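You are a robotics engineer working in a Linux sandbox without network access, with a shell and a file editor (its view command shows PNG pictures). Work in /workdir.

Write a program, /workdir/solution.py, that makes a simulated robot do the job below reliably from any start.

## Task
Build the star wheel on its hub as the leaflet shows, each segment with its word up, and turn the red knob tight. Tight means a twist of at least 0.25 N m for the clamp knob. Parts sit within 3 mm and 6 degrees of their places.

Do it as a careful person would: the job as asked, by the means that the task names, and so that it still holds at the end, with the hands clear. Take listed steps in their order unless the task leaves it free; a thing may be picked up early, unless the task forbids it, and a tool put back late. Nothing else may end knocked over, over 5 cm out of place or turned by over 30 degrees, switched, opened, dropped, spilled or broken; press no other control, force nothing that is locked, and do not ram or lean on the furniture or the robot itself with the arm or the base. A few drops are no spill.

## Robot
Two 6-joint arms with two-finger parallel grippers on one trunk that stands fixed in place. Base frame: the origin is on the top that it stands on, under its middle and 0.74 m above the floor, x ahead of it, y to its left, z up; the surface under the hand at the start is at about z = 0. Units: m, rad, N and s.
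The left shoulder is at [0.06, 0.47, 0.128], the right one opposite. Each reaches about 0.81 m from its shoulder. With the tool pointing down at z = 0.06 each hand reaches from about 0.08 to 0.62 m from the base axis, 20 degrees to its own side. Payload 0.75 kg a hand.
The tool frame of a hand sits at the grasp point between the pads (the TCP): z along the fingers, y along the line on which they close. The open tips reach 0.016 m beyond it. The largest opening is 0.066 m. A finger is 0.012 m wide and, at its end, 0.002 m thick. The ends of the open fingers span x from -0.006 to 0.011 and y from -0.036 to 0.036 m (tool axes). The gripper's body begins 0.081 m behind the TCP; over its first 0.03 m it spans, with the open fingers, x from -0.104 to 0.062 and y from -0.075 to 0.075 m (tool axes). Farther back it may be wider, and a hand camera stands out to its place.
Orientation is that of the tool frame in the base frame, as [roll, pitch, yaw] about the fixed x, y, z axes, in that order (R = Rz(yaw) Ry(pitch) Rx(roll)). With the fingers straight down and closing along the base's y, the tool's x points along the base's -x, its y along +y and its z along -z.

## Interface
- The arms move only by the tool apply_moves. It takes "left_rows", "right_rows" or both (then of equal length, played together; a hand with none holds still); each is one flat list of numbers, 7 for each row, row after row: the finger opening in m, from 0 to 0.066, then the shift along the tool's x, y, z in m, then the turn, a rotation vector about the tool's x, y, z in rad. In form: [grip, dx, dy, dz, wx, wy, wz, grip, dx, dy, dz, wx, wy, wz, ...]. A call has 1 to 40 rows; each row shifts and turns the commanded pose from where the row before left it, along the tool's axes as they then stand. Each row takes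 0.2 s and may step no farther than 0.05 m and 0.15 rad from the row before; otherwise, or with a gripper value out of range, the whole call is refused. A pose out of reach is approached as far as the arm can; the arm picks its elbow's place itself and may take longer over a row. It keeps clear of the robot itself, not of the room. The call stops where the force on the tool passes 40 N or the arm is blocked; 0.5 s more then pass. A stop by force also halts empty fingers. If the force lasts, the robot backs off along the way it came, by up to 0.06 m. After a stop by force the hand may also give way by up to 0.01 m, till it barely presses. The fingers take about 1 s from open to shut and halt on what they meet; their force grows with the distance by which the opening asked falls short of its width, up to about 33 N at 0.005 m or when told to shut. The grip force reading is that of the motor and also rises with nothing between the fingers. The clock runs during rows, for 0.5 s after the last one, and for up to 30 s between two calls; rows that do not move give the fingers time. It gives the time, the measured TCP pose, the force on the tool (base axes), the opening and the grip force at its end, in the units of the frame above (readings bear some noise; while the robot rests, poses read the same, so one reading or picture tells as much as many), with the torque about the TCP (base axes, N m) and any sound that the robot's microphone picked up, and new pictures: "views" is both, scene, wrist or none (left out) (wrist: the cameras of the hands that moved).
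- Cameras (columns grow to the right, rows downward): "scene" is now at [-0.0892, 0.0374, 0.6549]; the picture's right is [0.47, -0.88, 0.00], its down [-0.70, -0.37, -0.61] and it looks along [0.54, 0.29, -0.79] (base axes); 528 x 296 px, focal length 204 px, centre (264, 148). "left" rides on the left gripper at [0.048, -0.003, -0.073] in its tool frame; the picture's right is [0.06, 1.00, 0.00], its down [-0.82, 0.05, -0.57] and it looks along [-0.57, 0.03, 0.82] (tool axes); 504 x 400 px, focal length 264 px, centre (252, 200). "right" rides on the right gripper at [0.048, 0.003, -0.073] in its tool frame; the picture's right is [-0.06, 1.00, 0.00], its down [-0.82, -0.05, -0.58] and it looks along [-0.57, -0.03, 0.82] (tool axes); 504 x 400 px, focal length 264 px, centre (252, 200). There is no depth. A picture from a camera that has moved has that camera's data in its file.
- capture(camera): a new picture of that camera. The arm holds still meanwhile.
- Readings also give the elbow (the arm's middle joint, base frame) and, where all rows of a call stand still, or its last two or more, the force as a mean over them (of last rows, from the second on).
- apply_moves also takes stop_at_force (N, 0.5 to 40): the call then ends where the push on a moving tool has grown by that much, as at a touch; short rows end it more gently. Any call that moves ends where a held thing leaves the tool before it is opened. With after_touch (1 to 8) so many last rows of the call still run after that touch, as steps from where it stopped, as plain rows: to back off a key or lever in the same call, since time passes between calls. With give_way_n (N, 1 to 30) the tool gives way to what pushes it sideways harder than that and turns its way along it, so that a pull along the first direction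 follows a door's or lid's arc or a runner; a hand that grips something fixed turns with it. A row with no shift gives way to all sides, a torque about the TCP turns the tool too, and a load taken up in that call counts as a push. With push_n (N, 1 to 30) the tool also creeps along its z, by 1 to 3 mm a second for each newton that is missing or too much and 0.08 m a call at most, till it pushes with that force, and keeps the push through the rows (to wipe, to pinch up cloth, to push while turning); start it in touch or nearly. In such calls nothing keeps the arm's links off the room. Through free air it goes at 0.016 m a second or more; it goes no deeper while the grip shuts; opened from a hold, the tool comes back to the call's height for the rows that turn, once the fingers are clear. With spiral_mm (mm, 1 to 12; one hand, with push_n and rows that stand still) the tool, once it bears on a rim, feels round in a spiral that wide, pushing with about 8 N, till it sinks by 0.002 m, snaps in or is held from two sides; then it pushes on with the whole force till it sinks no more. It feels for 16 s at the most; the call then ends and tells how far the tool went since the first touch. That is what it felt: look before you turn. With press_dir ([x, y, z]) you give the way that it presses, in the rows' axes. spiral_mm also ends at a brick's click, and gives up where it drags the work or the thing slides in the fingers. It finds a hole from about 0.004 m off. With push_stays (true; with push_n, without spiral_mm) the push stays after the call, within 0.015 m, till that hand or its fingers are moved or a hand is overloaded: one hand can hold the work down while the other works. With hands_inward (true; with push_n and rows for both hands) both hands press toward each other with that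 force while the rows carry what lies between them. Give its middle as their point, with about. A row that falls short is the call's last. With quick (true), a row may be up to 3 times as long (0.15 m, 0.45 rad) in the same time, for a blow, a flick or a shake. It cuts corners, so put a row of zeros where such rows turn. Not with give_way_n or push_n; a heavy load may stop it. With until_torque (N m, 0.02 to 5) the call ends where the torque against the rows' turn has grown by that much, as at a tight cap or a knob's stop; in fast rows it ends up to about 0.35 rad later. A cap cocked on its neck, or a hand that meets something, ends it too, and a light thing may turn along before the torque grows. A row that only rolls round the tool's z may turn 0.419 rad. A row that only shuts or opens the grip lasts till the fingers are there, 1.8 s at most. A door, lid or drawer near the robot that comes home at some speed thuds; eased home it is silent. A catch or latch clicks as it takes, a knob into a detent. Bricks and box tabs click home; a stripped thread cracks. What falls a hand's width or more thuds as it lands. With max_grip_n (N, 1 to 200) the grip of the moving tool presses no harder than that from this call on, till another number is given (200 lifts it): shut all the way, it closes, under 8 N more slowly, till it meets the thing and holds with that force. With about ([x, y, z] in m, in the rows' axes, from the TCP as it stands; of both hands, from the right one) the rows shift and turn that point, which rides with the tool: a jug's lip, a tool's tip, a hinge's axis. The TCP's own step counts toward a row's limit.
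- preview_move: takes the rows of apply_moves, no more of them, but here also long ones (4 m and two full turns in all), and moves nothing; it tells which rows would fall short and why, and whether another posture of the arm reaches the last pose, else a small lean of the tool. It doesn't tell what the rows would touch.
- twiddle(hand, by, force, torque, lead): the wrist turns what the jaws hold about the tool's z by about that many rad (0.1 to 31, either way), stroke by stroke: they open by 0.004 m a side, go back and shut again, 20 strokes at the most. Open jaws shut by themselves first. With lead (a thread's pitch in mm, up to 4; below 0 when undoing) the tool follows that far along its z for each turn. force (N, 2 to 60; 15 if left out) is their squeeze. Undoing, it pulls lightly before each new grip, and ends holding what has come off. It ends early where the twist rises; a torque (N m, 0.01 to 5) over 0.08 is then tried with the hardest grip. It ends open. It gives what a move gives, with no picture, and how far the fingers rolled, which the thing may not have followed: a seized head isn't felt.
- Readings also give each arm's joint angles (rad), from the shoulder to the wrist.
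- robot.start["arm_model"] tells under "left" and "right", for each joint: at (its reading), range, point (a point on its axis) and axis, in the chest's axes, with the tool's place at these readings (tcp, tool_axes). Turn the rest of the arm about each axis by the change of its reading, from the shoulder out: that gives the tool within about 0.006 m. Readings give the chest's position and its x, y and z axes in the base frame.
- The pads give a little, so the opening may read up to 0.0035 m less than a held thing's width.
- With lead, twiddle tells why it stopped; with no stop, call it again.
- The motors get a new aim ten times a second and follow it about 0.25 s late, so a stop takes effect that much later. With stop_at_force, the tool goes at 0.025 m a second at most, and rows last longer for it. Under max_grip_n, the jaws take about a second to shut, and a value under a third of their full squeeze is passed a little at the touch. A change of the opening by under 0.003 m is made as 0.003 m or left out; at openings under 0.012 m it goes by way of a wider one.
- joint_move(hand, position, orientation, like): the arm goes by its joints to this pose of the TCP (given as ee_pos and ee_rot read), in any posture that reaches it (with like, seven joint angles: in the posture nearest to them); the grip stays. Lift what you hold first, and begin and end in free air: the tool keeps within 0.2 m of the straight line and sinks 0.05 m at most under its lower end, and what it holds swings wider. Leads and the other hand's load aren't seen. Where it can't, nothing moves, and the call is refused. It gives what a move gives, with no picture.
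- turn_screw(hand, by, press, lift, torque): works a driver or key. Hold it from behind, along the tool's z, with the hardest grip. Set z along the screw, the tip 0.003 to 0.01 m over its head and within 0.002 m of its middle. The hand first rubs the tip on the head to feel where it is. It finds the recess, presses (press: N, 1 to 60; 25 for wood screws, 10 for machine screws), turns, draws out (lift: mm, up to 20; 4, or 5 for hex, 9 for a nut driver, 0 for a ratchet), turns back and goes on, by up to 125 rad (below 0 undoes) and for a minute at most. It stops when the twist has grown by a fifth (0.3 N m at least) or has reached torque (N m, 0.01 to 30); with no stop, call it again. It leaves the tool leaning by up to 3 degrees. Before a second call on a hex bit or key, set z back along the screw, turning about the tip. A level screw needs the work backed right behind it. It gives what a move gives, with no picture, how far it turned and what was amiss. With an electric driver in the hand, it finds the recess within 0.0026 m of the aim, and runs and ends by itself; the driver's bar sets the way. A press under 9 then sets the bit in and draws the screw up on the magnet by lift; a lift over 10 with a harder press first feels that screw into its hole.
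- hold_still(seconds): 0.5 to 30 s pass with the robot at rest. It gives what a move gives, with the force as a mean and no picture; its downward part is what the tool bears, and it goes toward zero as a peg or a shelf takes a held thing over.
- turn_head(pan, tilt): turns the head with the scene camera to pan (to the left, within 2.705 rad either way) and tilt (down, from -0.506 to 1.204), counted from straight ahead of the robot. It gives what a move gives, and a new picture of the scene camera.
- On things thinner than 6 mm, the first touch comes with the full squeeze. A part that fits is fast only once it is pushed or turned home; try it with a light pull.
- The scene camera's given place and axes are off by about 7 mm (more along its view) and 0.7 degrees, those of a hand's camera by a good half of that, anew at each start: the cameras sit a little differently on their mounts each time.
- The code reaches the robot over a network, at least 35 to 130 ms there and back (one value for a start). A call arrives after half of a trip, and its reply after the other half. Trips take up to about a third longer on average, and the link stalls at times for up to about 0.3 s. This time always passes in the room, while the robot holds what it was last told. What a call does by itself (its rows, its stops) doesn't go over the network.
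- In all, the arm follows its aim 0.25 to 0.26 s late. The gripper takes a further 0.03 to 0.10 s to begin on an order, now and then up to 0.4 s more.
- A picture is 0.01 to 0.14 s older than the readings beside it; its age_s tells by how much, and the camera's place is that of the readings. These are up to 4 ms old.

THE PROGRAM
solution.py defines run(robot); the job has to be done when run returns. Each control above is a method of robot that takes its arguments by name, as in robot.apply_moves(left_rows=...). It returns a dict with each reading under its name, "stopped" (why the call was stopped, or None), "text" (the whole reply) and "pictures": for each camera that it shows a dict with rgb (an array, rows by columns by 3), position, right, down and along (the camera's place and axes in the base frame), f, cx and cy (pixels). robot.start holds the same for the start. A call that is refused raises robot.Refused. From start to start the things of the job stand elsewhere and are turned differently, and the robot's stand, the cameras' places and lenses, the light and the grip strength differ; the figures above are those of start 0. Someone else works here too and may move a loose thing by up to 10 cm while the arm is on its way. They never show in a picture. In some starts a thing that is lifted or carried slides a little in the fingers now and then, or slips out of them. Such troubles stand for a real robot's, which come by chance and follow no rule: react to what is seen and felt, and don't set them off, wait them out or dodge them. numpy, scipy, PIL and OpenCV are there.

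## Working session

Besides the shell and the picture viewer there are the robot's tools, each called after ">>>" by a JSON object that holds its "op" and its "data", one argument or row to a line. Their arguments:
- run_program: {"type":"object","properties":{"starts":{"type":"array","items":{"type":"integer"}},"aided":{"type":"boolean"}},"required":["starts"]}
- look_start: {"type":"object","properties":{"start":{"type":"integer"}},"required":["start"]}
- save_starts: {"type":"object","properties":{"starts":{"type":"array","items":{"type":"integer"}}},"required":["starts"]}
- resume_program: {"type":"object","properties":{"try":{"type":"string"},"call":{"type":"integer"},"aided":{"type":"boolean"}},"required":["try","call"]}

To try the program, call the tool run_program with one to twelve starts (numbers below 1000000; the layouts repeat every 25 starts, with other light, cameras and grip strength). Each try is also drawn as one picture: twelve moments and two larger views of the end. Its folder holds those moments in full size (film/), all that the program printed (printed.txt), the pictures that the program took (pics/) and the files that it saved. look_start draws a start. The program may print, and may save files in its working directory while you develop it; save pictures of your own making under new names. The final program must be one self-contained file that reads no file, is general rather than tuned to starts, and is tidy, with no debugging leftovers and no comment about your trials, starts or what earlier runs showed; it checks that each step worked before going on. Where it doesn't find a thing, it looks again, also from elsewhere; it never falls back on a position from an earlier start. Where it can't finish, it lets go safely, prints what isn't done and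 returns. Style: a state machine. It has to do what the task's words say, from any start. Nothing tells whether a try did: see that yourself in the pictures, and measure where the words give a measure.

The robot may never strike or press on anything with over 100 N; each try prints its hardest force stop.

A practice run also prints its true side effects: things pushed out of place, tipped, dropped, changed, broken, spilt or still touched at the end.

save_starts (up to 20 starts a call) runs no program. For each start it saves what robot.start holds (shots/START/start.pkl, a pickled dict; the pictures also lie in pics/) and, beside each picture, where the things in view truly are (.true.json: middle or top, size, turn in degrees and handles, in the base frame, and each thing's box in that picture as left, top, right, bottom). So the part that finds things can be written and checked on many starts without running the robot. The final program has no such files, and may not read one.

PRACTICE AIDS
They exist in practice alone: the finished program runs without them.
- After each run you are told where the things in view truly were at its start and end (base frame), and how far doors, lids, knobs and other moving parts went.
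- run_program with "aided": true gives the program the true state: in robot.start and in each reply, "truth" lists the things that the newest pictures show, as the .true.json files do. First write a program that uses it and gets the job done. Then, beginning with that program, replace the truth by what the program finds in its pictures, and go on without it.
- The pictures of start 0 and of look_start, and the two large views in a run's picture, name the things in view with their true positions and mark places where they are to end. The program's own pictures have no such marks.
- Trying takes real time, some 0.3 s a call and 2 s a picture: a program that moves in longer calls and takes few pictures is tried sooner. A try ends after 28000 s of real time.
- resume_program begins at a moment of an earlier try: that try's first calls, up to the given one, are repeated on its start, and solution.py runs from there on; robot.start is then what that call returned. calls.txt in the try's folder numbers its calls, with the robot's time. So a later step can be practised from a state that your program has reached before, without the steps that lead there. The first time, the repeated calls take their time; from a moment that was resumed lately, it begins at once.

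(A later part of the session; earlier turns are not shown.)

```bash
cd /workdir && cat src/30_vision.py src/35_spots.py
```

```text
# ---------------------------------------------------------------- edges in pictures

class View:
    """One picture.  Bodies are given to it as (kind, pose in the camera's frame)."""

    def __init__(self, picture):
        self.rgb = picture["rgb"].astype(np.float32)
        self.f, self.centre = picture["f"], np.array([picture["cx"], picture["cy"]]) - 0.5
        axes = np.column_stack([picture["right"], picture["down"], picture["along"]])
        self.camera = pose(Rotation.from_matrix(axes).as_matrix(), picture["position"])
        self.free = np.zeros(self.rgb.shape[:2], np.uint8)
        self.free[3:-3, 3:-3] = 1
        self.joints = self.field = None

    def project(self, points):
        return points[..., :2] / np.maximum(points[..., 2:], 0.01) * self.f + self.centre

    def lookup(self, image, uv):
        cell = np.clip(np.round(uv), 0, np.array(image.shape[1::-1]) - 1).astype(int)
        return image[cell[..., 1], cell[..., 0]]

    def cover(self, points, border):
        """Marks the hull of some world points, and so many pixels round it, as hidden."""
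        seen = apply(inverse(self.camera), points)
        if np.any(seen[:, 2] > 0.05):
            hull = [cv2.convexHull(np.round(self.project(seen[seen[:, 2] > 0.05])).astype(np.int32))]
            cv2.fillPoly(self.free, hull, 0)
            cv2.polylines(self.free, hull, True, 0, 2 * border + 1)

    def normals(self, T, points, ways):
        """Where edge points lie in the picture, their normals there, and how long a millimetre of edge looks."""
        uv = self.project(apply(T, points))
        run = self.project(apply(T, points + 0.001 * ways)) - uv
        size = length(run) + 1e-9
        return uv, run[:, ::-1] * (1, -1) / size[:, None], size

    def visible_edges(self, members, T, others=(), framed=True):
        """Edge points and directions, in the frame T, of bodies that are fixed in that frame."""
        points, ways = [], []
        for kind, place in members:
            eye = inverse(T @ place)[:3, 3]
            for solid in SOLIDS[kind]:
                for p, w in solid.edges(eye):
                    points.append(apply(place, p))
                    ways.append(w @ place[:3, :3].T)
        points, ways = np.vstack(points), np.vstack(ways)
        uv, _, size = self.normals(T, points, ways)
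        keep = (size > 0.04 * np.median(size)) & ((self.lookup(self.free, uv) > 0) | (not framed))
        points, ways = points[keep], ways[keep]
        for kind, place in [(kind, T @ place) for kind, place in members] + list(others):
            seen, centre = apply(T, points), middle(kind, place)
            if np.any(length(np.cross(seen, centre)) < EXTENT[kind] * length(seen)):
                local, eye = apply(inverse(place), seen), inverse(place)[:3, 3]
                keep = ~np.any([solid.hides(local, eye) for solid in SOLIDS[kind]], 0)
                points, ways = points[keep], ways[keep]
        return points, ways

    def edge_candidates(self, uv, normal, reach):
        """The offsets and strengths of the three strongest edges along each normal."""
        offsets = np.arange(-reach - 1.5, reach + 1.6, 0.5)
        profile = 0
        for k in (-1, 0, 1):
            grid = (uv + k * normal[:, ::-1] * (-1, 1))[:, None] + offsets[:, None] * normal[:, None]
            profile += cv2.remap(self.rgb, grid.astype(np.float32), None, cv2.INTER_LINEAR,
                                 borderMode=cv2.BORDER_REPLICATE) / 3
        step = length(profile[:, 4:] + profile[:, 3:-1] - profile[:, 1:-3] - profile[:, :-4]) / 2
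        a, b, c = step[:, :-2], step[:, 1:-1], step[:, 2:]
        strength = np.where((b >= a) & (b > c) & (b > 10), b, 0)
        peaks = offsets[3:-3] + 0.25 * (a - c) / np.minimum(a - 2 * b + c, -1e-6)
        best = np.argsort(-strength, 1)[:, :3]
        return np.take_along_axis(peaks, best, 1), np.take_along_axis(strength, best, 1)

    def sensitivity(self, T, points, normal):
        """How far each edge moves along its normal with a small step of the frame T."""
        seen = apply(T, points)
        slope = np.column_stack([normal, -np.sum(normal * seen[:, :2], 1) / seen[:, 2]]) * self.f / seen[:, 2:]
        slope = slope @ T[:3, :3]
        return np.hstack([slope, np.cross(points, slope)])

    def fit(self, members, guess, spread, others=(), reach=10):
        """Fits bodies to the edges, given a guess of their frame and its covariance."""
        T, prior = guess, np.linalg.inv(spread)
        for reach in [r for r in (16, 10, 7, 4, 3, 3) if r <= reach]:
            points, ways = self.visible_edges(members, T, others)
            if len(points) < 20:
                return Fit(guess, np.zeros((6, 6)), 0, 0.0)
            uv, normal, _ = self.normals(T, points, ways)
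            offsets, strengths = self.edge_candidates(uv, normal, reach)
            trust, rows = strengths / (strengths + 25), np.arange(len(points))
            for width in np.array([0.45, 0.35, 0.27]) * reach:
                misses = offsets - np.sum((self.project(apply(T, points)) - uv) * normal, 1)[:, None]
                pick = np.argmax(trust / (1 + (misses / (2 * width)) ** 2), 1)
                miss = misses[rows, pick]
                weight = trust[rows, pick] / (1 + (miss / width) ** 2) ** 2 / (0.5 + width) ** 2
                J = self.sensitivity(T, points, normal)
                information = J.T @ (J * weight[:, None])
                pull = J.T @ (weight * miss)
                step = np.linalg.solve(information + prior, pull - prior @ to_step(inverse(guess) @ T))
                T = T @ from_step(step)
        hits = np.any((np.abs(misses) < 1.0) & (strengths > 0), 1)
        unbiased = np.linalg.solve(information + 0.01 * prior, pull) - step
        return Fit(T, information, int(hits.sum()), hits.mean(), unbiased)

    def edge_field(self):
        """Each pixel's edge direction (doubled angle) and distinctness, as a complex number."""
        if self.field is None:
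            smooth = cv2.GaussianBlur(self.rgb, (0, 0), 1.0)
            gradient = sum((cv2.Sobel(c, -1, 1, 0) + 1j * cv2.Sobel(c, -1, 0, 1)) ** 2 for c in cv2.split(smooth))
            gradient *= self.free / (np.abs(gradient) + 45.0 ** 2)
            self.field = cv2.GaussianBlur(gradient.real, (0, 0), 1.3) + 1j * cv2.GaussianBlur(gradient.imag, (0, 0), 1.3)
        return self.field

    def sweep(self, members, guesses, radius, step):
        """The best match among world poses, each also shifted over the table by up to radius."""
        grid = np.arange(-round(radius / step), round(radius / step) + 1) * step
        shifts = at_height(np.array(list(itertools.product(grid, grid))), 0.0)
        shifts = shifts[length(shifts) <= radius + step / 2]
        seen_shifts, to_camera = (shifts @ self.camera[:3, :3]).astype(np.float32), inverse(self.camera)
        best = (-1.0, guesses[0])
        for guess in guesses:
            T = to_camera @ guess
            points, ways = self.visible_edges(members, T, framed=False)
            normal = self.normals(T, points, ways)[1]
            uv = self.project(apply(T, points).astype(np.float32) + seen_shifts[:, None])
            scores = (self.lookup(self.edge_field(), uv) @ (normal @ (1, -1j)) ** 2).real / max(len(points), 1)
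            if scores.max() > best[0]:
                best = (scores.max(), moved(guess, *shifts[scores.argmax()]))
        return best


class Fit:
    """A fitted pose, what the picture tells about it, and how many of the edge points were met."""

    def __init__(self, T, information, hits, share, unbiased=np.zeros(6)):
        self.T, self.information, self.hits, self.share = T, information, hits, share
        self.measured = T @ from_step(unbiased)


# ---------------------------------------------------------------- things by their colour

class Plan:
    """A picture laid flat on the table, its colours taken relative to the mat's."""
    CELL = 0.003
    BLOB = {"green": (0.027, 0.075), "white": (0.028, 0.075), "spacer": (0.018, 0.045), "knob": (0.016, 0.04),
            "hub": (0.045, 0.08)}

    def __init__(self, view, z):
        self.xy = np.stack(np.meshgrid(np.arange(-0.06, 0.8, self.CELL), np.arange(-0.25, 0.75, self.CELL),
                                       indexing="ij"), -1)
        uv = view.project(apply(inverse(view.camera), np.dstack([self.xy, np.full(self.xy.shape[:2], z)])))
        self.valid = view.lookup(view.free, uv) > 0
        colour = np.log(cv2.remap(view.rgb, uv.astype(np.float32), None, cv2.INTER_LINEAR) + 8)
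        centre = self.valid & (np.abs(self.xy - (0.3, 0.2)).max(-1) < 0.25)
        red, green, blue = cv2.split(colour - np.median(colour[centre if centre.any() else ~self.valid], 0))
        light, greenness, redness = (red + green + blue) / 3, green - (red + blue) / 2, red - green
        self.pale = self.valid & (greenness < -0.055) & (light > -0.6) & (redness < 0.5)
        self.mat = self.valid & (np.abs(greenness) < 0.055) & (light > -0.6)
        self.masks = {"green": greenness > 0.17, "knob": redness > 0.55, "spacer": (light < -0.5) & (greenness < 0.1) & (redness < 0.5),
                      "white": self.pale & (light > 0.15), "hub": self.pale & (light < 0.1)}

    def spots(self, kind, colours, allowed):
        """The middles of patches that have a kind's size and the colours of some kinds, with a score each."""
        mask = (np.any([self.masks[colour] for colour in colours], 0) & self.valid & allowed(self.xy)).astype(np.float32)
        inner, outer = np.array(self.BLOB[kind]) / self.CELL
        r = length(np.indices((2 * int(outer) + 9,) * 2).T - int(outer) - 4)
        kernel = (r < inner) / np.sum(r < inner) - 1.5 * ((r > outer) & (r < outer + 4)) / np.sum((r > outer) & (r < outer + 4))
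        score = cv2.GaussianBlur(cv2.filter2D(mask, -1, kernel), (0, 0), inner / 4)
        found = []
        while score.max() > 0.25:
            peak = self.xy.reshape(-1, 2)[score.argmax()]
            found.append((float(score.max()), peak))
            score[length(self.xy - peak) < 2.2 * inner * self.CELL] = 0
        return found

    def wall(self):
        """The foot of the wall on the left: a frame with x along it and y into it."""
        rows = [(xy[0, 0], xy[np.flatnonzero(row)[-1], 1]) for xy, row in zip(self.xy, self.opened(self.mat, 5))
                if row.any() and 0.2 < xy[0, 0] < 0.6]
        slope, y = robust_line(np.array(rows) - (0.35, 0))
        return flat(0.35, y + self.CELL / 2, np.arctan(slope))

    def leaflet(self, wall):
        """The middle of the leaflet's foot: a frame with x away from the robot; None if it isn't seen."""
        ahead = (self.xy[..., 0] > 0.35) & (self.xy[..., 1] < wall[1, 3] - 0.02)
        paper = cv2.morphologyEx((self.masks["white"] & ahead).astype(np.uint8), cv2.MORPH_CLOSE, np.ones((3, 3)))
        count, labels, stats, _ = cv2.connectedComponentsWithStats(self.opened(paper, 5))
        if count < 2 or stats[1:, cv2.CC_STAT_AREA].max() * self.CELL ** 2 < 0.02:
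            return None
        paper = labels == 1 + stats[1:, cv2.CC_STAT_AREA].argmax()
        foot = np.array([xy[np.argmax(column)][::-1] for xy, column in zip(self.xy.swapaxes(0, 1), paper.T) if column.any()])
        slope, x = robust_line(foot)
        ends = foot[np.abs(foot[:, 1] - x - slope * foot[:, 0]) < 0.009, 0]
        y = ends.min() + LEAFLET_WIDTH / 2
        return flat(x + slope * y, y, -np.arctan(slope))

    @staticmethod
    def opened(mask, size):
        return cv2.morphologyEx(mask.astype(np.uint8), cv2.MORPH_OPEN, np.ones((size, size)))


def robust_line(points):
    """Slope and intercept of the gently sloping line that most of the points lie on."""
    best = (0, None)
    for slope in np.linspace(-0.3, 0.3, 61):
        cuts = points[:, 1] - slope * points[:, 0]
        near = np.abs(cuts[:, None] - cuts) < 0.004
        if near.sum(1).max() > best[0]:
            best = (near.sum(1).max(), near[near.sum(1).argmax()])
    return np.polyfit(*points[best[1]].T, 1)
```

```bash
cd /workdir && cat src/40_world.py src/45_room.py src/50_arm.py
```

```text
# ---------------------------------------------------------------- where things are, and how the arm errs

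MOUNT = pose(rot_matrix((-0.4898, -0.4607, 1.4589)), (0.0477, -0.0028, -0.0731))
FLAT_STEPS = [0, 1, 5]
PICTURE_NOISE = np.diag(np.square([0.0003] * 3 + [0.002] * 3))


class Survey:
    """Least squares over all sightings, for the places of things on the table and for the arm's errors:
    joint offsets (6), sag of the joints under the hand's weight (6) and the camera's seat (6)."""
    EXPECTED = np.array([0] * 6 + [0, 0.007, 0.007, 0.02, 0.035, 0] + [0] * 6)
    SPREAD = np.array([0.025] * 6 + [1e-5, 0.01, 0.01, 0.03, 0.03, 1e-5] + [0.003] * 3 + [0.007] * 3)
    PLACE_SPREAD = np.array([0.03, 0.03, 0.3])

    def __init__(self):
        self.errors, self.places, self.sightings = self.EXPECTED.copy(), [], []
        self.covariance = np.diag(self.SPREAD ** 2)

    @staticmethod
    def levers(q):
        T = forward(q)
        return -jacobian(q, T[:3, 3] - 0.1 * T[:3, 2])[2]

    def joint_errors(self, q):
        return self.errors[:6] + self.errors[6:12] * self.levers(q)

    def mount(self):
        return MOUNT @ from_step(self.errors[12:])

    def tool(self, q):
        return forward(q + self.joint_errors(q))

    def joints(self, T):
        """The readings at which the tool truly has the pose T; None if the arm can't take it."""
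        q = solve_joints(T)
        if q is not None:
            q = q - self.joint_errors(q)
        return q if q is not None and np.all((q > JOINT_LOW) & (q < JOINT_HIGH)) else None

    def camera(self, q, levers):
        """The camera's pose, and its step in the base frame with each error."""
        T, places, axes = chain(q + self.errors[:6] + self.errors[6:12] * levers)
        T = T @ self.mount()
        turns = np.vstack([np.cross(places, axes).T, axes.T])
        return T, np.hstack([turns, turns * levers, adjoint(T)])

    def add_place(self, T):
        self.places.append(T)
        self.covariance = np.pad(self.covariance, (0, 3))
        self.covariance[-3:, -3:] = np.diag(self.PLACE_SPREAD ** 2)
        return len(self.places) - 1

    def model(self, camera, index):
        """A place in the camera's frame, its derivatives, and the unknowns that these belong to."""
        T, steps = camera
        J = np.hstack([-adjoint(inverse(self.places[index])) @ steps, np.eye(6)[:, FLAT_STEPS]])
        first = len(self.errors) + 3 * index
        return inverse(T) @ self.places[index], J, np.r_[:len(self.errors), first:first + 3]

    def predict(self, q, index):
        T, J, unknowns = self.model(self.camera(q, self.levers(q)), index)
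        return T, J @ self.covariance[np.ix_(unknowns, unknowns)] @ J.T + PICTURE_NOISE

    def add_sighting(self, q, index, fit):
        information = np.linalg.solve(np.eye(6) + fit.information @ PICTURE_NOISE, fit.information)
        self.sightings.append((tuple(q), self.levers(q), index, inverse(fit.measured), information))

    def solve(self, rounds=2):
        n = len(self.errors)
        for _ in range(rounds):
            H = np.diag(np.r_[self.SPREAD, np.tile(self.PLACE_SPREAD, len(self.places))] ** -2.0)
            pull = np.zeros(len(H))
            pull[:n] = (self.EXPECTED - self.errors) / self.SPREAD ** 2
            cameras = {}
            for age, (q, levers, index, measured, information) in enumerate(reversed(self.sightings)):
                if q not in cameras:
                    cameras[q] = self.camera(np.array(q), levers)
                T, J, unknowns = self.model(cameras[q], index)
                miss = to_step(measured @ T)
                settled = age > 0 or _ > 0
                weighted = J.T @ information / (1 + settled * (miss @ information @ miss) / 20)
                H[np.ix_(unknowns, unknowns)] += weighted @ J
                pull[unknowns] -= weighted @ miss
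            self.covariance = np.linalg.inv(H)
            step = self.covariance @ pull
            self.errors += step[:n]
            self.places = [T @ flat(*d) for T, d in zip(self.places, step[n:].reshape(-1, 3))]


# ---------------------------------------------------------------- keeping clear

OPEN = 0.066
PINCH = np.array([0.004, 0.0, 0.016])
HAND_BALLS = np.array(
    [(x, y, -0.095, 0.014) for x in (-0.01, 0.01) for y in np.linspace(-0.061, 0.061, 7)]
    + [(x, y, z, 0.018) for x, z in ((-0.088, -0.118), (-0.066, -0.13)) for y in (-0.017, 0.017)]
    + [(0.052, 0, -0.079, 0.011), (0.03, 0, -0.09, 0.012), (-0.035, 0, -0.125, 0.02), (0, 0, -0.125, 0.032),
       (0, 0, -0.165, 0.036), (0, 0, -0.205, 0.04)])
FINGER_POINTS = np.array([(x, y, PINCH[2] - h) for h in (0, 0.005, 0.01, 0.018, 0.028, 0.04, 0.055, 0.07)
                          for x in (-0.0005 - 0.34 * h, 0.004, 0.0086 + 0.27 * h) for y in (0.09 * h, 0.002 + 0.33 * h)])
ROBOT_FEET = [Rods(0.112, 0, 0.02, 0, 0, [SHOULDER[:2]]), Rods(0.08, 0, 0.08, 0, 0, [SHOULDER[:2]]),
              Rods(0.06, 0, 0.17, 0, 0, [SHOULDER[:2]]), Rods(0.05, 0, 0.02, 0, 0), Rods(0.03, 0, 1.0, 0, 0)]

# The robot's controller keeps these points of the hand so far from the arm's own base.
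GUARD_POINTS = np.array([(0, 0.03, -0.055), (0, -0.03, -0.055)])
GUARDS = [(Rods(0, 0, 0.03, 0, 0, [SHOULDER[:2]]), 0.158), (Rods(0, 0, 0.178, 0, 0, [SHOULDER[:2]]), 0.068)]


def finger_points(opening):
    side = FINGER_POINTS + (0, opening / 2, 0)
    return np.vstack([side, side * (1, -1, 1)])


def body_points(kind):
    """Points round the outside of a thing."""
    found = []
    for solid in SOLIDS[kind]:
        ring = solid.outline[::4] if isinstance(solid, Prism) else solid.centres[0] + polar(solid.radius, line(0, 2 * PI, 12))
        found += [at_height(ring, solid.z0), at_height(ring, solid.z1)]
    return np.vstack(found)


class Room:
    """The wall, the leaflet, the robot's own feet and the bodies on the table."""

    def __init__(self):
        self.wall = self.leaflet = None
        self.doubt, self.guard = 0.02, 0.0

    def furniture_distance(self, points):
        distance = -apply(inverse(self.wall), points)[..., 1]
        if self.leaflet is not None:
            x, y, z = np.moveaxis(apply(inverse(self.leaflet), points), -1, 0)
            ahead = (z * LEAFLET_RUN - x * LEAFLET_HEIGHT) / np.hypot(LEAFLET_RUN, LEAFLET_HEIGHT)
            outside = np.stack([ahead, np.abs(y) - LEAFLET_WIDTH / 2, z - LEAFLET_HEIGHT], -1)
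            distance = np.minimum(distance, length(np.maximum(outside, 0)) + np.minimum(outside.max(-1), 0))
        return distance - self.doubt

    def distance(self, points, bodies=()):
        found = [self.furniture_distance(points)] + [solid.distance(points) for solid in ROBOT_FEET]
        for kind, T in bodies:
            if length(points - middle(kind, T)).min() < EXTENT[kind] + 0.07:
                local = apply(inverse(T), points)
                found += [solid.distance(local) for solid in SOLIDS[kind]]
        return np.min(found, 0)

    def clearance(self, q, opening, bodies=(), load=None, floor=True):
        """The least gap between the arm at its true joint angles q and the room.  load: points that ride along."""
        T, places, _ = chain(q)
        tips = finger_points(opening) if load is None else np.vstack([finger_points(opening), load])
        points = apply(T, np.vstack([HAND_BALLS[:, :3], tips]))
        radii = np.pad(HAND_BALLS[:, 3], (0, len(tips)))
        gaps = self.distance(points, bodies) - radii
        heights = (points[:, 2] - radii)[:None if floor else len(HAND_BALLS)]
        corner = arm_corner(q)
        links = self.furniture_distance(np.vstack([corner, line(places[2], places[3], 5)])) - 0.04
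        upper_arm = length(points[:len(HAND_BALLS), None] - line(SHOULDER, corner, 8)) - HAND_BALLS[:, 3:] - 0.035
        guarded = min(foot.distance(apply(T, GUARD_POINTS)).min() - radius for foot, radius in GUARDS)
        return min(gaps.min(), heights.min(), links.min(), upper_arm.min(), guarded - self.guard)


def hand_pose(point, yaw, pitch=0.0, roll=0.0):
    """The tool's pose with its fingertips at a point: pointing down, then leant about its y and x."""
    R = rot_z(yaw) @ DOWN @ rot_y(pitch) @ rot_x(roll)
    return pose(R, np.array(point) - R @ PINCH)


# ---------------------------------------------------------------- moving the arm

class Trouble(Exception):
    """A step didn't go as planned."""


def read_pose(reply, side="left"):
    return pose(Rotation.from_euler("xyz", reply[side + "_ee_rot"]).as_matrix(), reply[side + "_ee_pos"])


def rows_between(poses, grip):
    return [float(x) for a, b in zip(poses, poses[1:]) for x in (grip, *to_step(inverse(a) @ b))]


class Arm:
    """The left arm.  Its joints trail their command by a dead band, so the command leads them by as much."""
    DEAD_BAND = np.array([0.0055, 0.0115, 0.007, 0.0025, 0.0025, 0.006])
    STIFFNESS = np.array([92.0, 200.0, 225.0, 50.0, 83.0, 22.0])

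    def __init__(self, robot, survey):
        self.robot, self.survey, self.grip = robot, survey, OPEN
        self.bias = np.array([0, -0.008, -0.003, 0, 0, 0])
        self.read(robot.start)
        self.command = self.q.copy()

    def read(self, reply):
        self.reply, self.width, self.force = reply, reply["left_width"], np.array(reply["left_force"])
        q, T = np.delete(reply["left_joint angles"], 2), read_pose(reply)
        F, weight = forward(q), np.repeat([6.0, 1.0], 3)
        miss = np.r_[T[:3, 3] - F[:3, 3], rot_vector(T[:3, :3] @ F[:3, :3].T)] * weight
        J = jacobian(q, F[:3, 3]) * weight[:, None]
        self.q = q + np.linalg.solve(J.T @ J + np.eye(6), J.T @ miss)

    @property
    def tool(self):
        return self.survey.tool(self.q)

    def play(self, commands, pace=1.0, **options):
        """Plays joint commands as rows.  Returns why the arm stopped short, or None."""
        steps = [self.command]
        for q in commands:
            turn = np.abs(q - steps[-1])
            size = to_step(inverse(forward(steps[-1])) @ forward(q))
            n = int(max(length(size[:3]) / 0.04, length(size[3:]) / 0.125, turn.max() / 0.14) / pace) + 1
            steps += list(np.linspace(steps[-1], q, n + 1)[1:])
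        for first in range(0, len(steps) - 1, 40):
            chunk = steps[first:first + 41]
            self.read(self.robot.apply_moves(left_rows=rows_between([forward(q) for q in chunk], self.grip), **options))
            self.command = chunk[-1]
            stop = self.reply["stopped"] or ("out of reach" if "out of reach" in self.reply["text"] else None)
            if stop:
                self.command = self.q.copy()
                return stop
        return None

    def follow(self, path, pace=1.0, **options):
        """Takes the joints along a path."""
        commands, last, lead = [], self.q, np.clip(self.command - self.q - self.bias, -self.DEAD_BAND, self.DEAD_BAND)
        for q in path:
            lead = np.clip(lead + 5 * (q - last), -self.DEAD_BAND, self.DEAD_BAND)
            commands.append(q + self.bias + lead)
            last = q
        stop = self.play(commands, pace, **options)
        if not stop:
            self.bias = np.clip(self.bias + 0.6 * (last - self.q), -0.035, 0.035)
        return stop

    def nudge(self, change, **options):
        """Moves the joints a little, first taking up the dead band of those that turn round."""
        way = np.sign(change) * np.clip(np.abs(change) / 0.001, 0, 1)
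        slack = np.maximum(0.7 * self.DEAD_BAND - np.sign(change) * (self.command - self.q - self.bias), 0)
        return self.play([self.command + change + way * slack], **options)

    def miss(self, target, point):
        """The shift of a point of the tool, and the turn, that are lacking to a true pose."""
        T = self.tool
        return np.r_[apply(target, point) - apply(T, point), rot_vector(target[:3, :3] @ T[:3, :3].T)]

    def correction(self, miss, point):
        """Joint changes that make up for a miss, sparing the joints with much friction."""
        weight = 1 / np.array([0.0002, 0.0002, 0.0006, 0.006, 0.006, 0.003])
        J = jacobian(self.q, apply(forward(self.q), point)) * weight[:, None]
        against = np.linalg.solve(J, miss * weight) * (self.command - self.q - self.bias) < 0
        cost = np.where(against, self.DEAD_BAND / 0.004, 0.3) / 0.004
        return np.linalg.solve(J.T @ J + np.diag(cost ** 2), J.T @ (miss * weight))

    def settle(self, target, point=PINCH, within=0.0006, tries=8):
        for _ in range(tries):
            miss = self.miss(target, point)
            if length(miss / (1, 1, 2, 25, 25, 15)) < within:
                return True
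            if self.nudge(self.correction(miss, point)):
                raise Trouble("the hand met something")
        return False

    def press(self, force):
        """Bears straight down on what the fingers touch, by leading each joint as its stiffness asks."""
        per_newton = -jacobian(self.q, apply(forward(self.q), PINCH))[2] / self.STIFFNESS
        command, lacking = self.q + self.bias, 0.8 * force
        for _ in range(4):
            command = command + per_newton * lacking
            if self.play([(self.command + command) / 2, command]):
                raise Trouble("pressing down was stopped")
            lacking = np.clip(force - self.force[2], -8, 8)
            if abs(lacking) < 3.5:
                break

    def relax(self):
        self.play([self.q + self.bias])

    def roll(self, angle, **options):
        """Turns the hand about its own axis, clockwise as seen from behind."""
        return self.play([self.command - np.eye(6)[5] * angle], **options)

    def twist(self):
        """The torque that resists a clockwise roll, as a mean of a few readings."""
        torques = []
        for _ in range(3):
            torques.append(-read_pose(self.reply)[:3, 2] @ self.reply["left_ft_torque"])
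            self.play([self.command])
        return np.mean(torques)

    def set_grip(self, opening, **options):
        self.grip = opening
        self.play([self.command], **options)

    def look(self):
        view = View(self.robot.capture(camera="left")["pictures"]["left"])
        view.joints, view.camera = self.q, self.tool @ self.survey.mount()
        self.mask_fingers(view)
        return view

    def mask_fingers(self, view):
        corners = np.array([(0.0086, 0, 0.016), (-0.0005, 0, 0.016), (-0.0243, 0.0062, -0.0535),
                            (0.0212, 0.0195, -0.0372)]) + (0, self.width / 2, 0)
        for side in (1, -1):
            front, back, heel, ridge = view.project(apply(inverse(self.survey.mount()), corners * (1, side, 1)))
            outline = [front, back, heel + 0.2 * (heel - back), heel + (side * 600, 80), ridge + (side * 600, -10), ridge]
            outline = [np.round(outline).astype(np.int32)]
            cv2.fillPoly(view.free, outline, 0)
            cv2.polylines(view.free, outline, True, 0, 7)
```

```bash
cd /workdir && cat src/60_bench.py src/65_scene.py src/70_hand.py
```

```text
# ---------------------------------------------------------------- what is on the bench

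IDENTITY = np.eye(4)
NEEDED = {"hub": 1, "green": 3, "spacer": 3, "white": 3, "knob": 1}
SPOT_HEIGHT = {"hub": 0.025, "green": 0.01, "spacer": 0.018, "white": 0.01, "knob": 0.03}


def spread(shift, turn):
    return np.diag(np.square(np.r_[np.broadcast_to(shift, 3), np.broadcast_to(turn, 3)]))


def slot_pose(slot, z):
    return flat(0, 0, slot * 2 * PI / 3, z)


class Thing:
    """A loose thing.  It is measured once the hand camera has fitted it at its present place."""

    def __init__(self, kind, index):
        self.kind, self.index, self.measured, self.failed = kind, index, False, []


class Bench:
    """The loose things, and the parts that sit on the hub."""

    def __init__(self, survey):
        self.survey, self.things, self.seated = survey, [], []

    def of_kind(self, kind):
        return [thing for thing in self.things if thing.kind == kind]

    @property
    def hub(self):
        return next(iter(self.of_kind("hub")), None)

    def count_seated(self, kind):
        return sum(part == kind for part, _ in self.seated)

    def next_kind(self):
        """The kind of part that the leaflet asks for now; None once the knob is on."""
        return next((kind for kind in SEAT if self.count_seated(kind) < NEEDED[kind]), None)

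    def free_slots(self, kind):
        """A slot is a turn about the hub's axis, in thirds."""
        return [slot for slot in (np.arange(6) / 2 if kind == "knob" else range(3)) if (kind, slot) not in self.seated]

    def place(self, thing):
        return self.survey.places[thing.index]

    def centre(self, thing):
        return middle(thing.kind, self.place(thing))

    def add(self, kind, T):
        self.things.append(Thing(kind, self.survey.add_place(T)))
        return self.things[-1]

    def renew(self, thing, T=None):
        """Starts a new place for a thing that may have moved."""
        thing.index = self.survey.add_place(self.place(thing) if T is None else T)

    def members_of(self, kind):
        """The bodies that make up a thing.  The knob turns, so it is left out of the hub's."""
        parts = [(part, slot_pose(slot, SEAT[part])) for part, slot in self.seated if kind == "hub" and part != "knob"]
        return [(kind, IDENTITY)] + parts

    def members(self, thing):
        return self.members_of(thing.kind)

    def bodies(self, skip=None):
        return [(kind, self.place(thing) @ T) for thing in self.things if thing is not skip
                for kind, T in self.members(thing)]

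    def visible_share(self, view, members, T, others):
        """How much of some bodies, at the world pose T, a view shows."""
        to_camera = inverse(view.camera)
        shown = view.visible_edges(members, to_camera @ T, [(kind, to_camera @ B) for kind, B in others])[0]
        return len(shown) / max(len(view.visible_edges(members, to_camera @ T, framed=False)[0]), 1)

    def observe(self, view, thing, extra=(), least=0.3):
        """Measures a thing in a hand picture.  True: done.  False: it isn't there.  None: the picture can't tell."""
        view.camera = self.survey.tool(view.joints) @ self.survey.mount()
        members, others = self.members(thing), self.bodies(thing) + list(extra)
        if length(self.centre(thing) - view.camera[:3, 3]) > 0.36:
            return None
        if self.visible_share(view, members, self.place(thing), others) < (least if thing.measured else 0.7):
            return None
        others = [(kind, inverse(view.camera) @ B) for kind, B in others]
        if thing.measured and self.refit(view, thing, others):
            return True
        old = thing.index
        self.renew(thing, self.hunt(view, thing))
        if self.refit(view, thing, others, 60):
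            thing.measured = True
            return True
        thing.index = old
        return False

    def hunt(self, view, thing):
        """The best match near a thing's place, at any turn."""
        members, centre, offset = self.members(thing), self.centre(thing), np.array(MIDDLE[thing.kind]) * (-1, -1, 0)
        period = 2 * PI if len(members) > 1 else PERIOD[thing.kind]
        found = view.sweep(members, [flat(*centre[:2], yaw) @ pose(p=offset) for yaw in np.arange(0, period, PI / 30)],
                           0.036, 0.003)[1]
        turns = [found @ pose(p=-offset) @ flat(0, 0, a) @ pose(p=offset) for a in np.linspace(-0.08, 0.08, 7)]
        return view.sweep(members, turns, 0.004, 0.001)[1]

    def sits(self, view, kind, slot):
        """Whether a picture shows a part down in its place on the hub."""
        to_camera = inverse(view.camera)
        guess = to_camera @ self.place(self.hub) @ slot_pose(slot, SEAT[kind])
        others = [(other, to_camera @ T) for other, T in self.bodies() if not np.allclose(to_camera @ T, guess)]
        fit = view.fit([(kind, IDENTITY)], guess, spread(0.002, 0.02), others, 4)
        shift = length(middle(kind, fit.T) - middle(kind, guess))
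        self.last_sits = (fit.share, fit.hits, shift)
        return fit.share > 0.7 and fit.hits > 25 and shift < 0.002

    def refit(self, view, thing, others, hits=30):
        guess, doubt = self.survey.predict(view.joints, thing.index)
        known = np.minimum(np.sqrt(np.diag(doubt)), [0.004] * 3 + [0.05] * 3) / np.sqrt(np.diag(doubt))
        loose = doubt * np.outer(known, known) + spread((0.002, 0.002, 0.0005), (0.003, 0.003, 0.04))
        fit = view.fit(self.members(thing), guess, loose, others, 7)
        if fit.share < 0.68 or fit.hits < hits:
            return False
        miss = to_step(inverse(guess) @ fit.measured)
        if miss @ np.linalg.solve(np.eye(6) + fit.information @ doubt, fit.information) @ miss > 30:
            found = view.camera @ fit.T
            self.renew(thing, flat(*found[:2, 3], heading(found[:, 0])))
        self.survey.add_sighting(view.joints, thing.index, fit)
        self.survey.solve()
        return True



# ---------------------------------------------------------------- the scene camera

class Scene:
    """The head's camera: it shows the furniture, and roughly where things are."""
    CUBE = np.array(list(itertools.product((-1, 1), repeat=3)))

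    def __init__(self, arm, bench, room):
        self.arm, self.bench, self.room, self.fix = arm, bench, room, IDENTITY

    def look(self):
        view = View(self.arm.robot.capture(camera="scene")["pictures"]["scene"])
        view.camera = self.fix @ view.camera
        (T, places, _), corner = chain(self.arm.q), arm_corner(self.arm.q)
        for a, b, radius in ((SHOULDER * (1, 1, 0.3), SHOULDER, 0.05), (SHOULDER, corner, 0.022), (corner, places[2], 0.033),
                             (places[2], places[3], 0.033)):
            view.cover(np.vstack([a + radius * self.CUBE, b + radius * self.CUBE]), 2)
        view.cover(apply(T, np.vstack([HAND_BALLS[:, :3], finger_points(OPEN)])), 10)
        return view

    def find_furniture(self, view):
        plan = Plan(view, 0.0)
        self.room.wall = plan.wall()
        self.room.leaflet = plan.leaflet(self.room.wall)

    def align(self, view):
        """Corrects the camera's given pose by the things that the hand has measured."""
        guess = inverse(view.camera)
        about_camera, about_waist = adjoint(view.camera), adjoint(pose(p=SHOULDER))[:, 5]
        doubt = about_camera @ spread(0.008, 0.012) @ about_camera.T + 0.025 ** 2 * np.outer(about_waist, about_waist)
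        fit = view.fit(self.bench.bodies(), guess, doubt, reach=7)
        if fit.share > 0.6:
            self.fix, view.camera = inverse(fit.T) @ guess @ self.fix, inverse(fit.T)
            self.find_furniture(view)
            self.room.doubt = 0.006

    def check(self):
        """Marks the things at whose places the bare mat shows."""
        plan = Plan(self.look(), 0.008)
        for thing in self.bench.things:
            cells = length(plan.xy - self.bench.centre(thing)[:2]) < 0.012
            if cells.any() and plan.mat[cells].mean() > 0.8:
                thing.measured = False

    def on_table(self, xy):
        points = np.dstack([xy, np.zeros(xy.shape[:2])])
        ahead = self.room.leaflet is None or apply(inverse(self.room.leaflet), points)[..., 0] < -0.003
        return ahead & (apply(inverse(self.room.wall), points)[..., 1] < 0) & (xy[..., 0] > -0.02) \
            & (length(xy - SHOULDER[:2]) > 0.115) & (length(xy) > 0.07)

    def spots(self, view, kinds):
        """Places where a picture shows an unknown thing of one of these kinds, the likeliest first."""
        for kind, T in self.bench.bodies():
            view.cover(apply(T, body_points(kind)), 2)
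        found = []
        for kind in kinds:
            colours = {kind} | {part for part, _ in self.bench.seated if kind == "hub"}
            for score, xy in Plan(view, SPOT_HEIGHT[kind]).spots(kind, colours, self.on_table):
                found.append((score - 2.5 * max(length(xy - SHOULDER[:2]) - 0.5, 0) - 0.5 * (xy[1] < -0.1), kind, xy))
        return [(kind, xy) for _, kind, xy in sorted(found, key=lambda spot: -spot[0])]

# ---------------------------------------------------------------- going places, looking and gripping

class Grip:
    """A way to take a thing: the tool's pose in the thing's frame, and the jaws' opening before and after."""

    def __init__(self, tool, width, opening, cost):
        self.tool, self.width, self.opening, self.cost = tool, width, opening, cost


def grips(kind, for_fitting):
    """The grips of a kind of thing, the best first.  Those for fitting leave room for the rest of the wheel."""
    if kind == "spacer":
        pinches = [((0.0325, 0, 0.018), a, 0.027, 0.042, 0) for a in (PI / 2, -PI / 2)]
    elif kind == "knob":
        pinches = [(np.r_[polar(-PINCH[0], a), 0.023], a, 0.038, 0.056, 0) for a in (np.arange(6) + 0.5) * PI / 3]
    elif kind == "hub":
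        pinches = [((0, 0, 0.058), a, 0.016, 0.028, 0) for a in np.arange(12) * PI / 6]
    else:
        tooth, opening = (0.033, 0.05) if kind == "green" else (0.05, OPEN)
        wing = 0.016 if kind == "green" else 0.024
        pinches = [((0.0608, 0, z), a, tooth, opening, cost + 0.3 * (a == 0))
                   for a in (PI, 0) for z, cost in ((0.004, 0), (0.007, 0.5))[:1 if for_fitting else 2]]
        pinches += [(rot_z(side * PI / 3) @ (0.0608, -side * (0.001 + wing / 2), z), side * PI / 3 + a, wing, wing + 0.016, cost)
                    for side in (1, -1) for a in (0, PI) for z, cost in ((0.004, 0.3), (0.007, 0.7)) if not for_fitting]
    pitches = (0, 10, -10, 20, -20) + (() if for_fitting else (30, -30, 40, -40, 50, -50))
    found = []
    for (point, yaw, width, opening, cost), pitch, roll in itertools.product(pinches, np.radians(pitches), (0, 0.1, -0.1, 0.2, -0.2)):
        tool = hand_pose(np.array(point) + 0.003 * abs(np.sin(pitch)) * UP, yaw, pitch, roll)
        tips = apply(tool, finger_points(opening))
        if min(solid.distance(tips).min() for solid in SOLIDS[kind]) > 0.0025:
            found.append(Grip(tool, width, opening, cost + abs(pitch) + 4 * abs(roll)))
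    return sorted(found, key=lambda grip: grip.cost)


class Hand:
    """The left hand in the room, with what it holds."""
    AIMS = ((0, -0.47, 0.0), (0, -0.3, 0.05), (0.5, -0.47, 0.15), (-0.5, -0.47, 0.15), (0, 0.1, 0.2), (0, 0.4, 0.3))

    def __init__(self, arm, bench, room):
        self.arm, self.bench, self.room, self.survey = arm, bench, room, arm.survey
        self.kind = self.load = self.grip = None

    def holds(self):
        return self.kind is not None and self.arm.grip == 0 and abs(self.arm.width - self.grip.width) < 0.007

    def carried(self, T):
        return [] if self.kind is None else [(self.kind, T @ self.load)]

    def gap(self, q, bodies=None, opening=None, floor=True, loaded=True):
        bodies = self.bench.bodies() if bodies is None else bodies
        load = apply(self.load, body_points(self.kind)) if self.kind and loaded else None
        return self.room.clearance(q + self.survey.joint_errors(q), opening or self.arm.width, bodies, load, floor)

    def fits(self, T, margin, **options):
        q = self.survey.joints(T)
        return q is not None and self.gap(q, **options) > margin

    def straight(self, start, goal, step=0.015):
        """Joint angles along a straight move of the tool; None if some are out of reach."""
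        turn, shift = rot_vector(start[:3, :3].T @ goal[:3, :3]), goal[:3, 3] - start[:3, 3]
        n = int(max(length(shift) / step, length(turn) / 0.1)) + 1
        path = [self.survey.joints(pose(start[:3, :3] @ rot_matrix(t * turn), start[:3, 3] + t * shift))
                for t in np.arange(1, n + 1) / n]
        return None if any(q is None for q in path) else path

    def shift(self, goal, step=0.015, **options):
        """A straight move.  Returns why it stopped short, or None."""
        path = self.straight(self.arm.tool, goal, step)
        if path is None:
            raise Trouble("a place is out of reach")
        return self.arm.follow(path, **options)

    def detours(self, q):
        """Ways out into the open from the joint angles q."""
        T = self.survey.tool(q)
        lifted = [self.survey.joints(moved(T, dz=dz)) for dz in (0.1, 0.05, 0.02) if T[2, 3] + dz < 0.25]
        lifted = [p for p in lifted if p is not None][:1]
        home = np.array([np.clip(q[0], 0.3, 0.9), -0.15, 1.75, 0, 1.55, q[5]])
        return [[q], [q] + lifted, [q, home], [q] + lifted + [home]]

    def route(self, goal):
        start, bodies = self.arm.q, self.bench.bodies()
        ends = [min(0.02, self.gap(q, bodies) - 0.003) for q in (start, goal)]
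        routes = [np.array(a + b[::-1]) for a in self.detours(start) for b in self.detours(goal)]
        for route in sorted(routes, key=lambda r: length(np.diff(r, axis=0) * (2, 2, 2, 1, 1, 0.5)).sum()):
            steps = np.vstack([line(a, b, int(np.abs((b - a) * (2, 2, 2, 1, 1, 0.7)).max() / 0.06) + 1)
                               for a, b in zip(route, route[1:])])
            near = [np.abs(steps - q).max(1) for q in (start, goal)]
            margins = np.minimum(0.02, np.minimum(ends[0] + 0.03 * near[0], ends[1] + 0.03 * near[1]))
            if all(self.gap(q, bodies) > margin for q, margin in zip(steps[1:], margins[1:])):
                return list(route[1:])
        return None

    def rise(self, height):
        """Goes straight up to a height of the fingertips, or as far toward it as the arm reaches."""
        for share in (1, 0.7, 0.45, 0.25):
            goal = moved(self.arm.tool, dz=share * (height - apply(self.arm.tool, PINCH)[2]))
            if goal[2, 3] > self.arm.tool[2, 3] and self.straight(self.arm.tool, goal):
                return self.shift(goal, 0.012)
        return None

    def go(self, T):
        self.travel(self.survey.joints(T))

    def travel(self, goal):
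        route = None if goal is None else self.route(goal)
        if route is None:
            raise Trouble("no free way to a place")
        stop = self.arm.follow(route, 0.7 if self.kind else 1.0)
        if stop:
            raise Trouble(f"a move ended early: {stop}")

    def viewpoint(self, members, T, like, others):
        """A tool pose, turned much like the given one, from which the hand camera sees some bodies well."""
        view, mount = View(self.arm.robot.start["pictures"]["left"]), self.survey.mount()
        self.arm.mask_fingers(view)
        target, nearest = middle(members[0][0], T @ members[0][1]), 0.11 + EXTENT[members[0][0]]
        choices = sorted(itertools.product((0, 0.4, -0.4, 0.9, -0.9, 1.6, -1.6, 2.4, -2.4), (0, 0.25, -0.25, 0.5, -0.5, -0.8),
                                           (0, 0.035, 0.07, 0.11), self.AIMS),
                         key=lambda c: 0.5 * abs(c[0]) + abs(c[1]) + 4 * c[2] + c[3][2])
        best = (np.inf, None)
        for turn, pitch, farther, (u, v, cost) in choices:
            cost += 0.5 * abs(turn) + abs(pitch) + 4 * farther
            if cost > best[0] - 0.1:
                break
            R = rot_z(turn) @ like[:3, :3] @ rot_y(pitch)
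            sight = mount[:3, :3] @ (u, v, 1) / length((u, v, 1))
            tool = pose(R, target - R @ (mount[:3, 3] + sight * (nearest + farther)))
            if self.fits(tool, 0.022):
                view.camera = tool @ mount
                cost += 3 * (1 - self.bench.visible_share(view, members, T, others + self.carried(tool)))
                best = min(best, (cost, tool), key=lambda choice: choice[0])
        if best[1] is None:
            raise Trouble("no place to look from")
        return best[1]

    def look_at(self, thing, like):
        """Goes to look at a thing, and measures it.  Returns whether it was found, and the picture."""
        self.go(self.viewpoint(self.bench.members(thing), self.bench.place(thing), like, self.bench.bodies(thing)))
        view = self.arm.look()
        return self.bench.observe(view, thing, self.carried(self.arm.tool)), view

    def measure_load(self, view):
        """Measures how the held part sits between the fingers.  Returns whether it was seen there."""
        mount, members = self.survey.mount(), [(self.kind, IDENTITY)]
        pinch = pose(p=PINCH)
        doubt = adjoint(inverse(self.load) @ pinch)
        doubt = doubt @ spread((0.002, 0.001, 0.002), (0.04, 0.06, 0.03)) @ doubt.T
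        slips = [(0, 0, 0)] + list(itertools.product((0, 0.005, -0.005), (0, 0.005), (0, 0.15, -0.15, 0.3, -0.3, 0.5, -0.5)))[1:]
        best = None
        for dx, dz, pitch in slips:
            guess = inverse(mount) @ pinch @ pose(rot_y(pitch), (dx, 0, dz)) @ inverse(pinch) @ self.load
            fit = view.fit(members, guess, doubt)
            if best is None or fit.hits * fit.share > best.hits * best.share:
                best = fit
            if best.share > 0.85:
                break
        if best.share < 0.6:
            return False
        self.load = mount @ best.T
        self.last_fit = best
        return True
```

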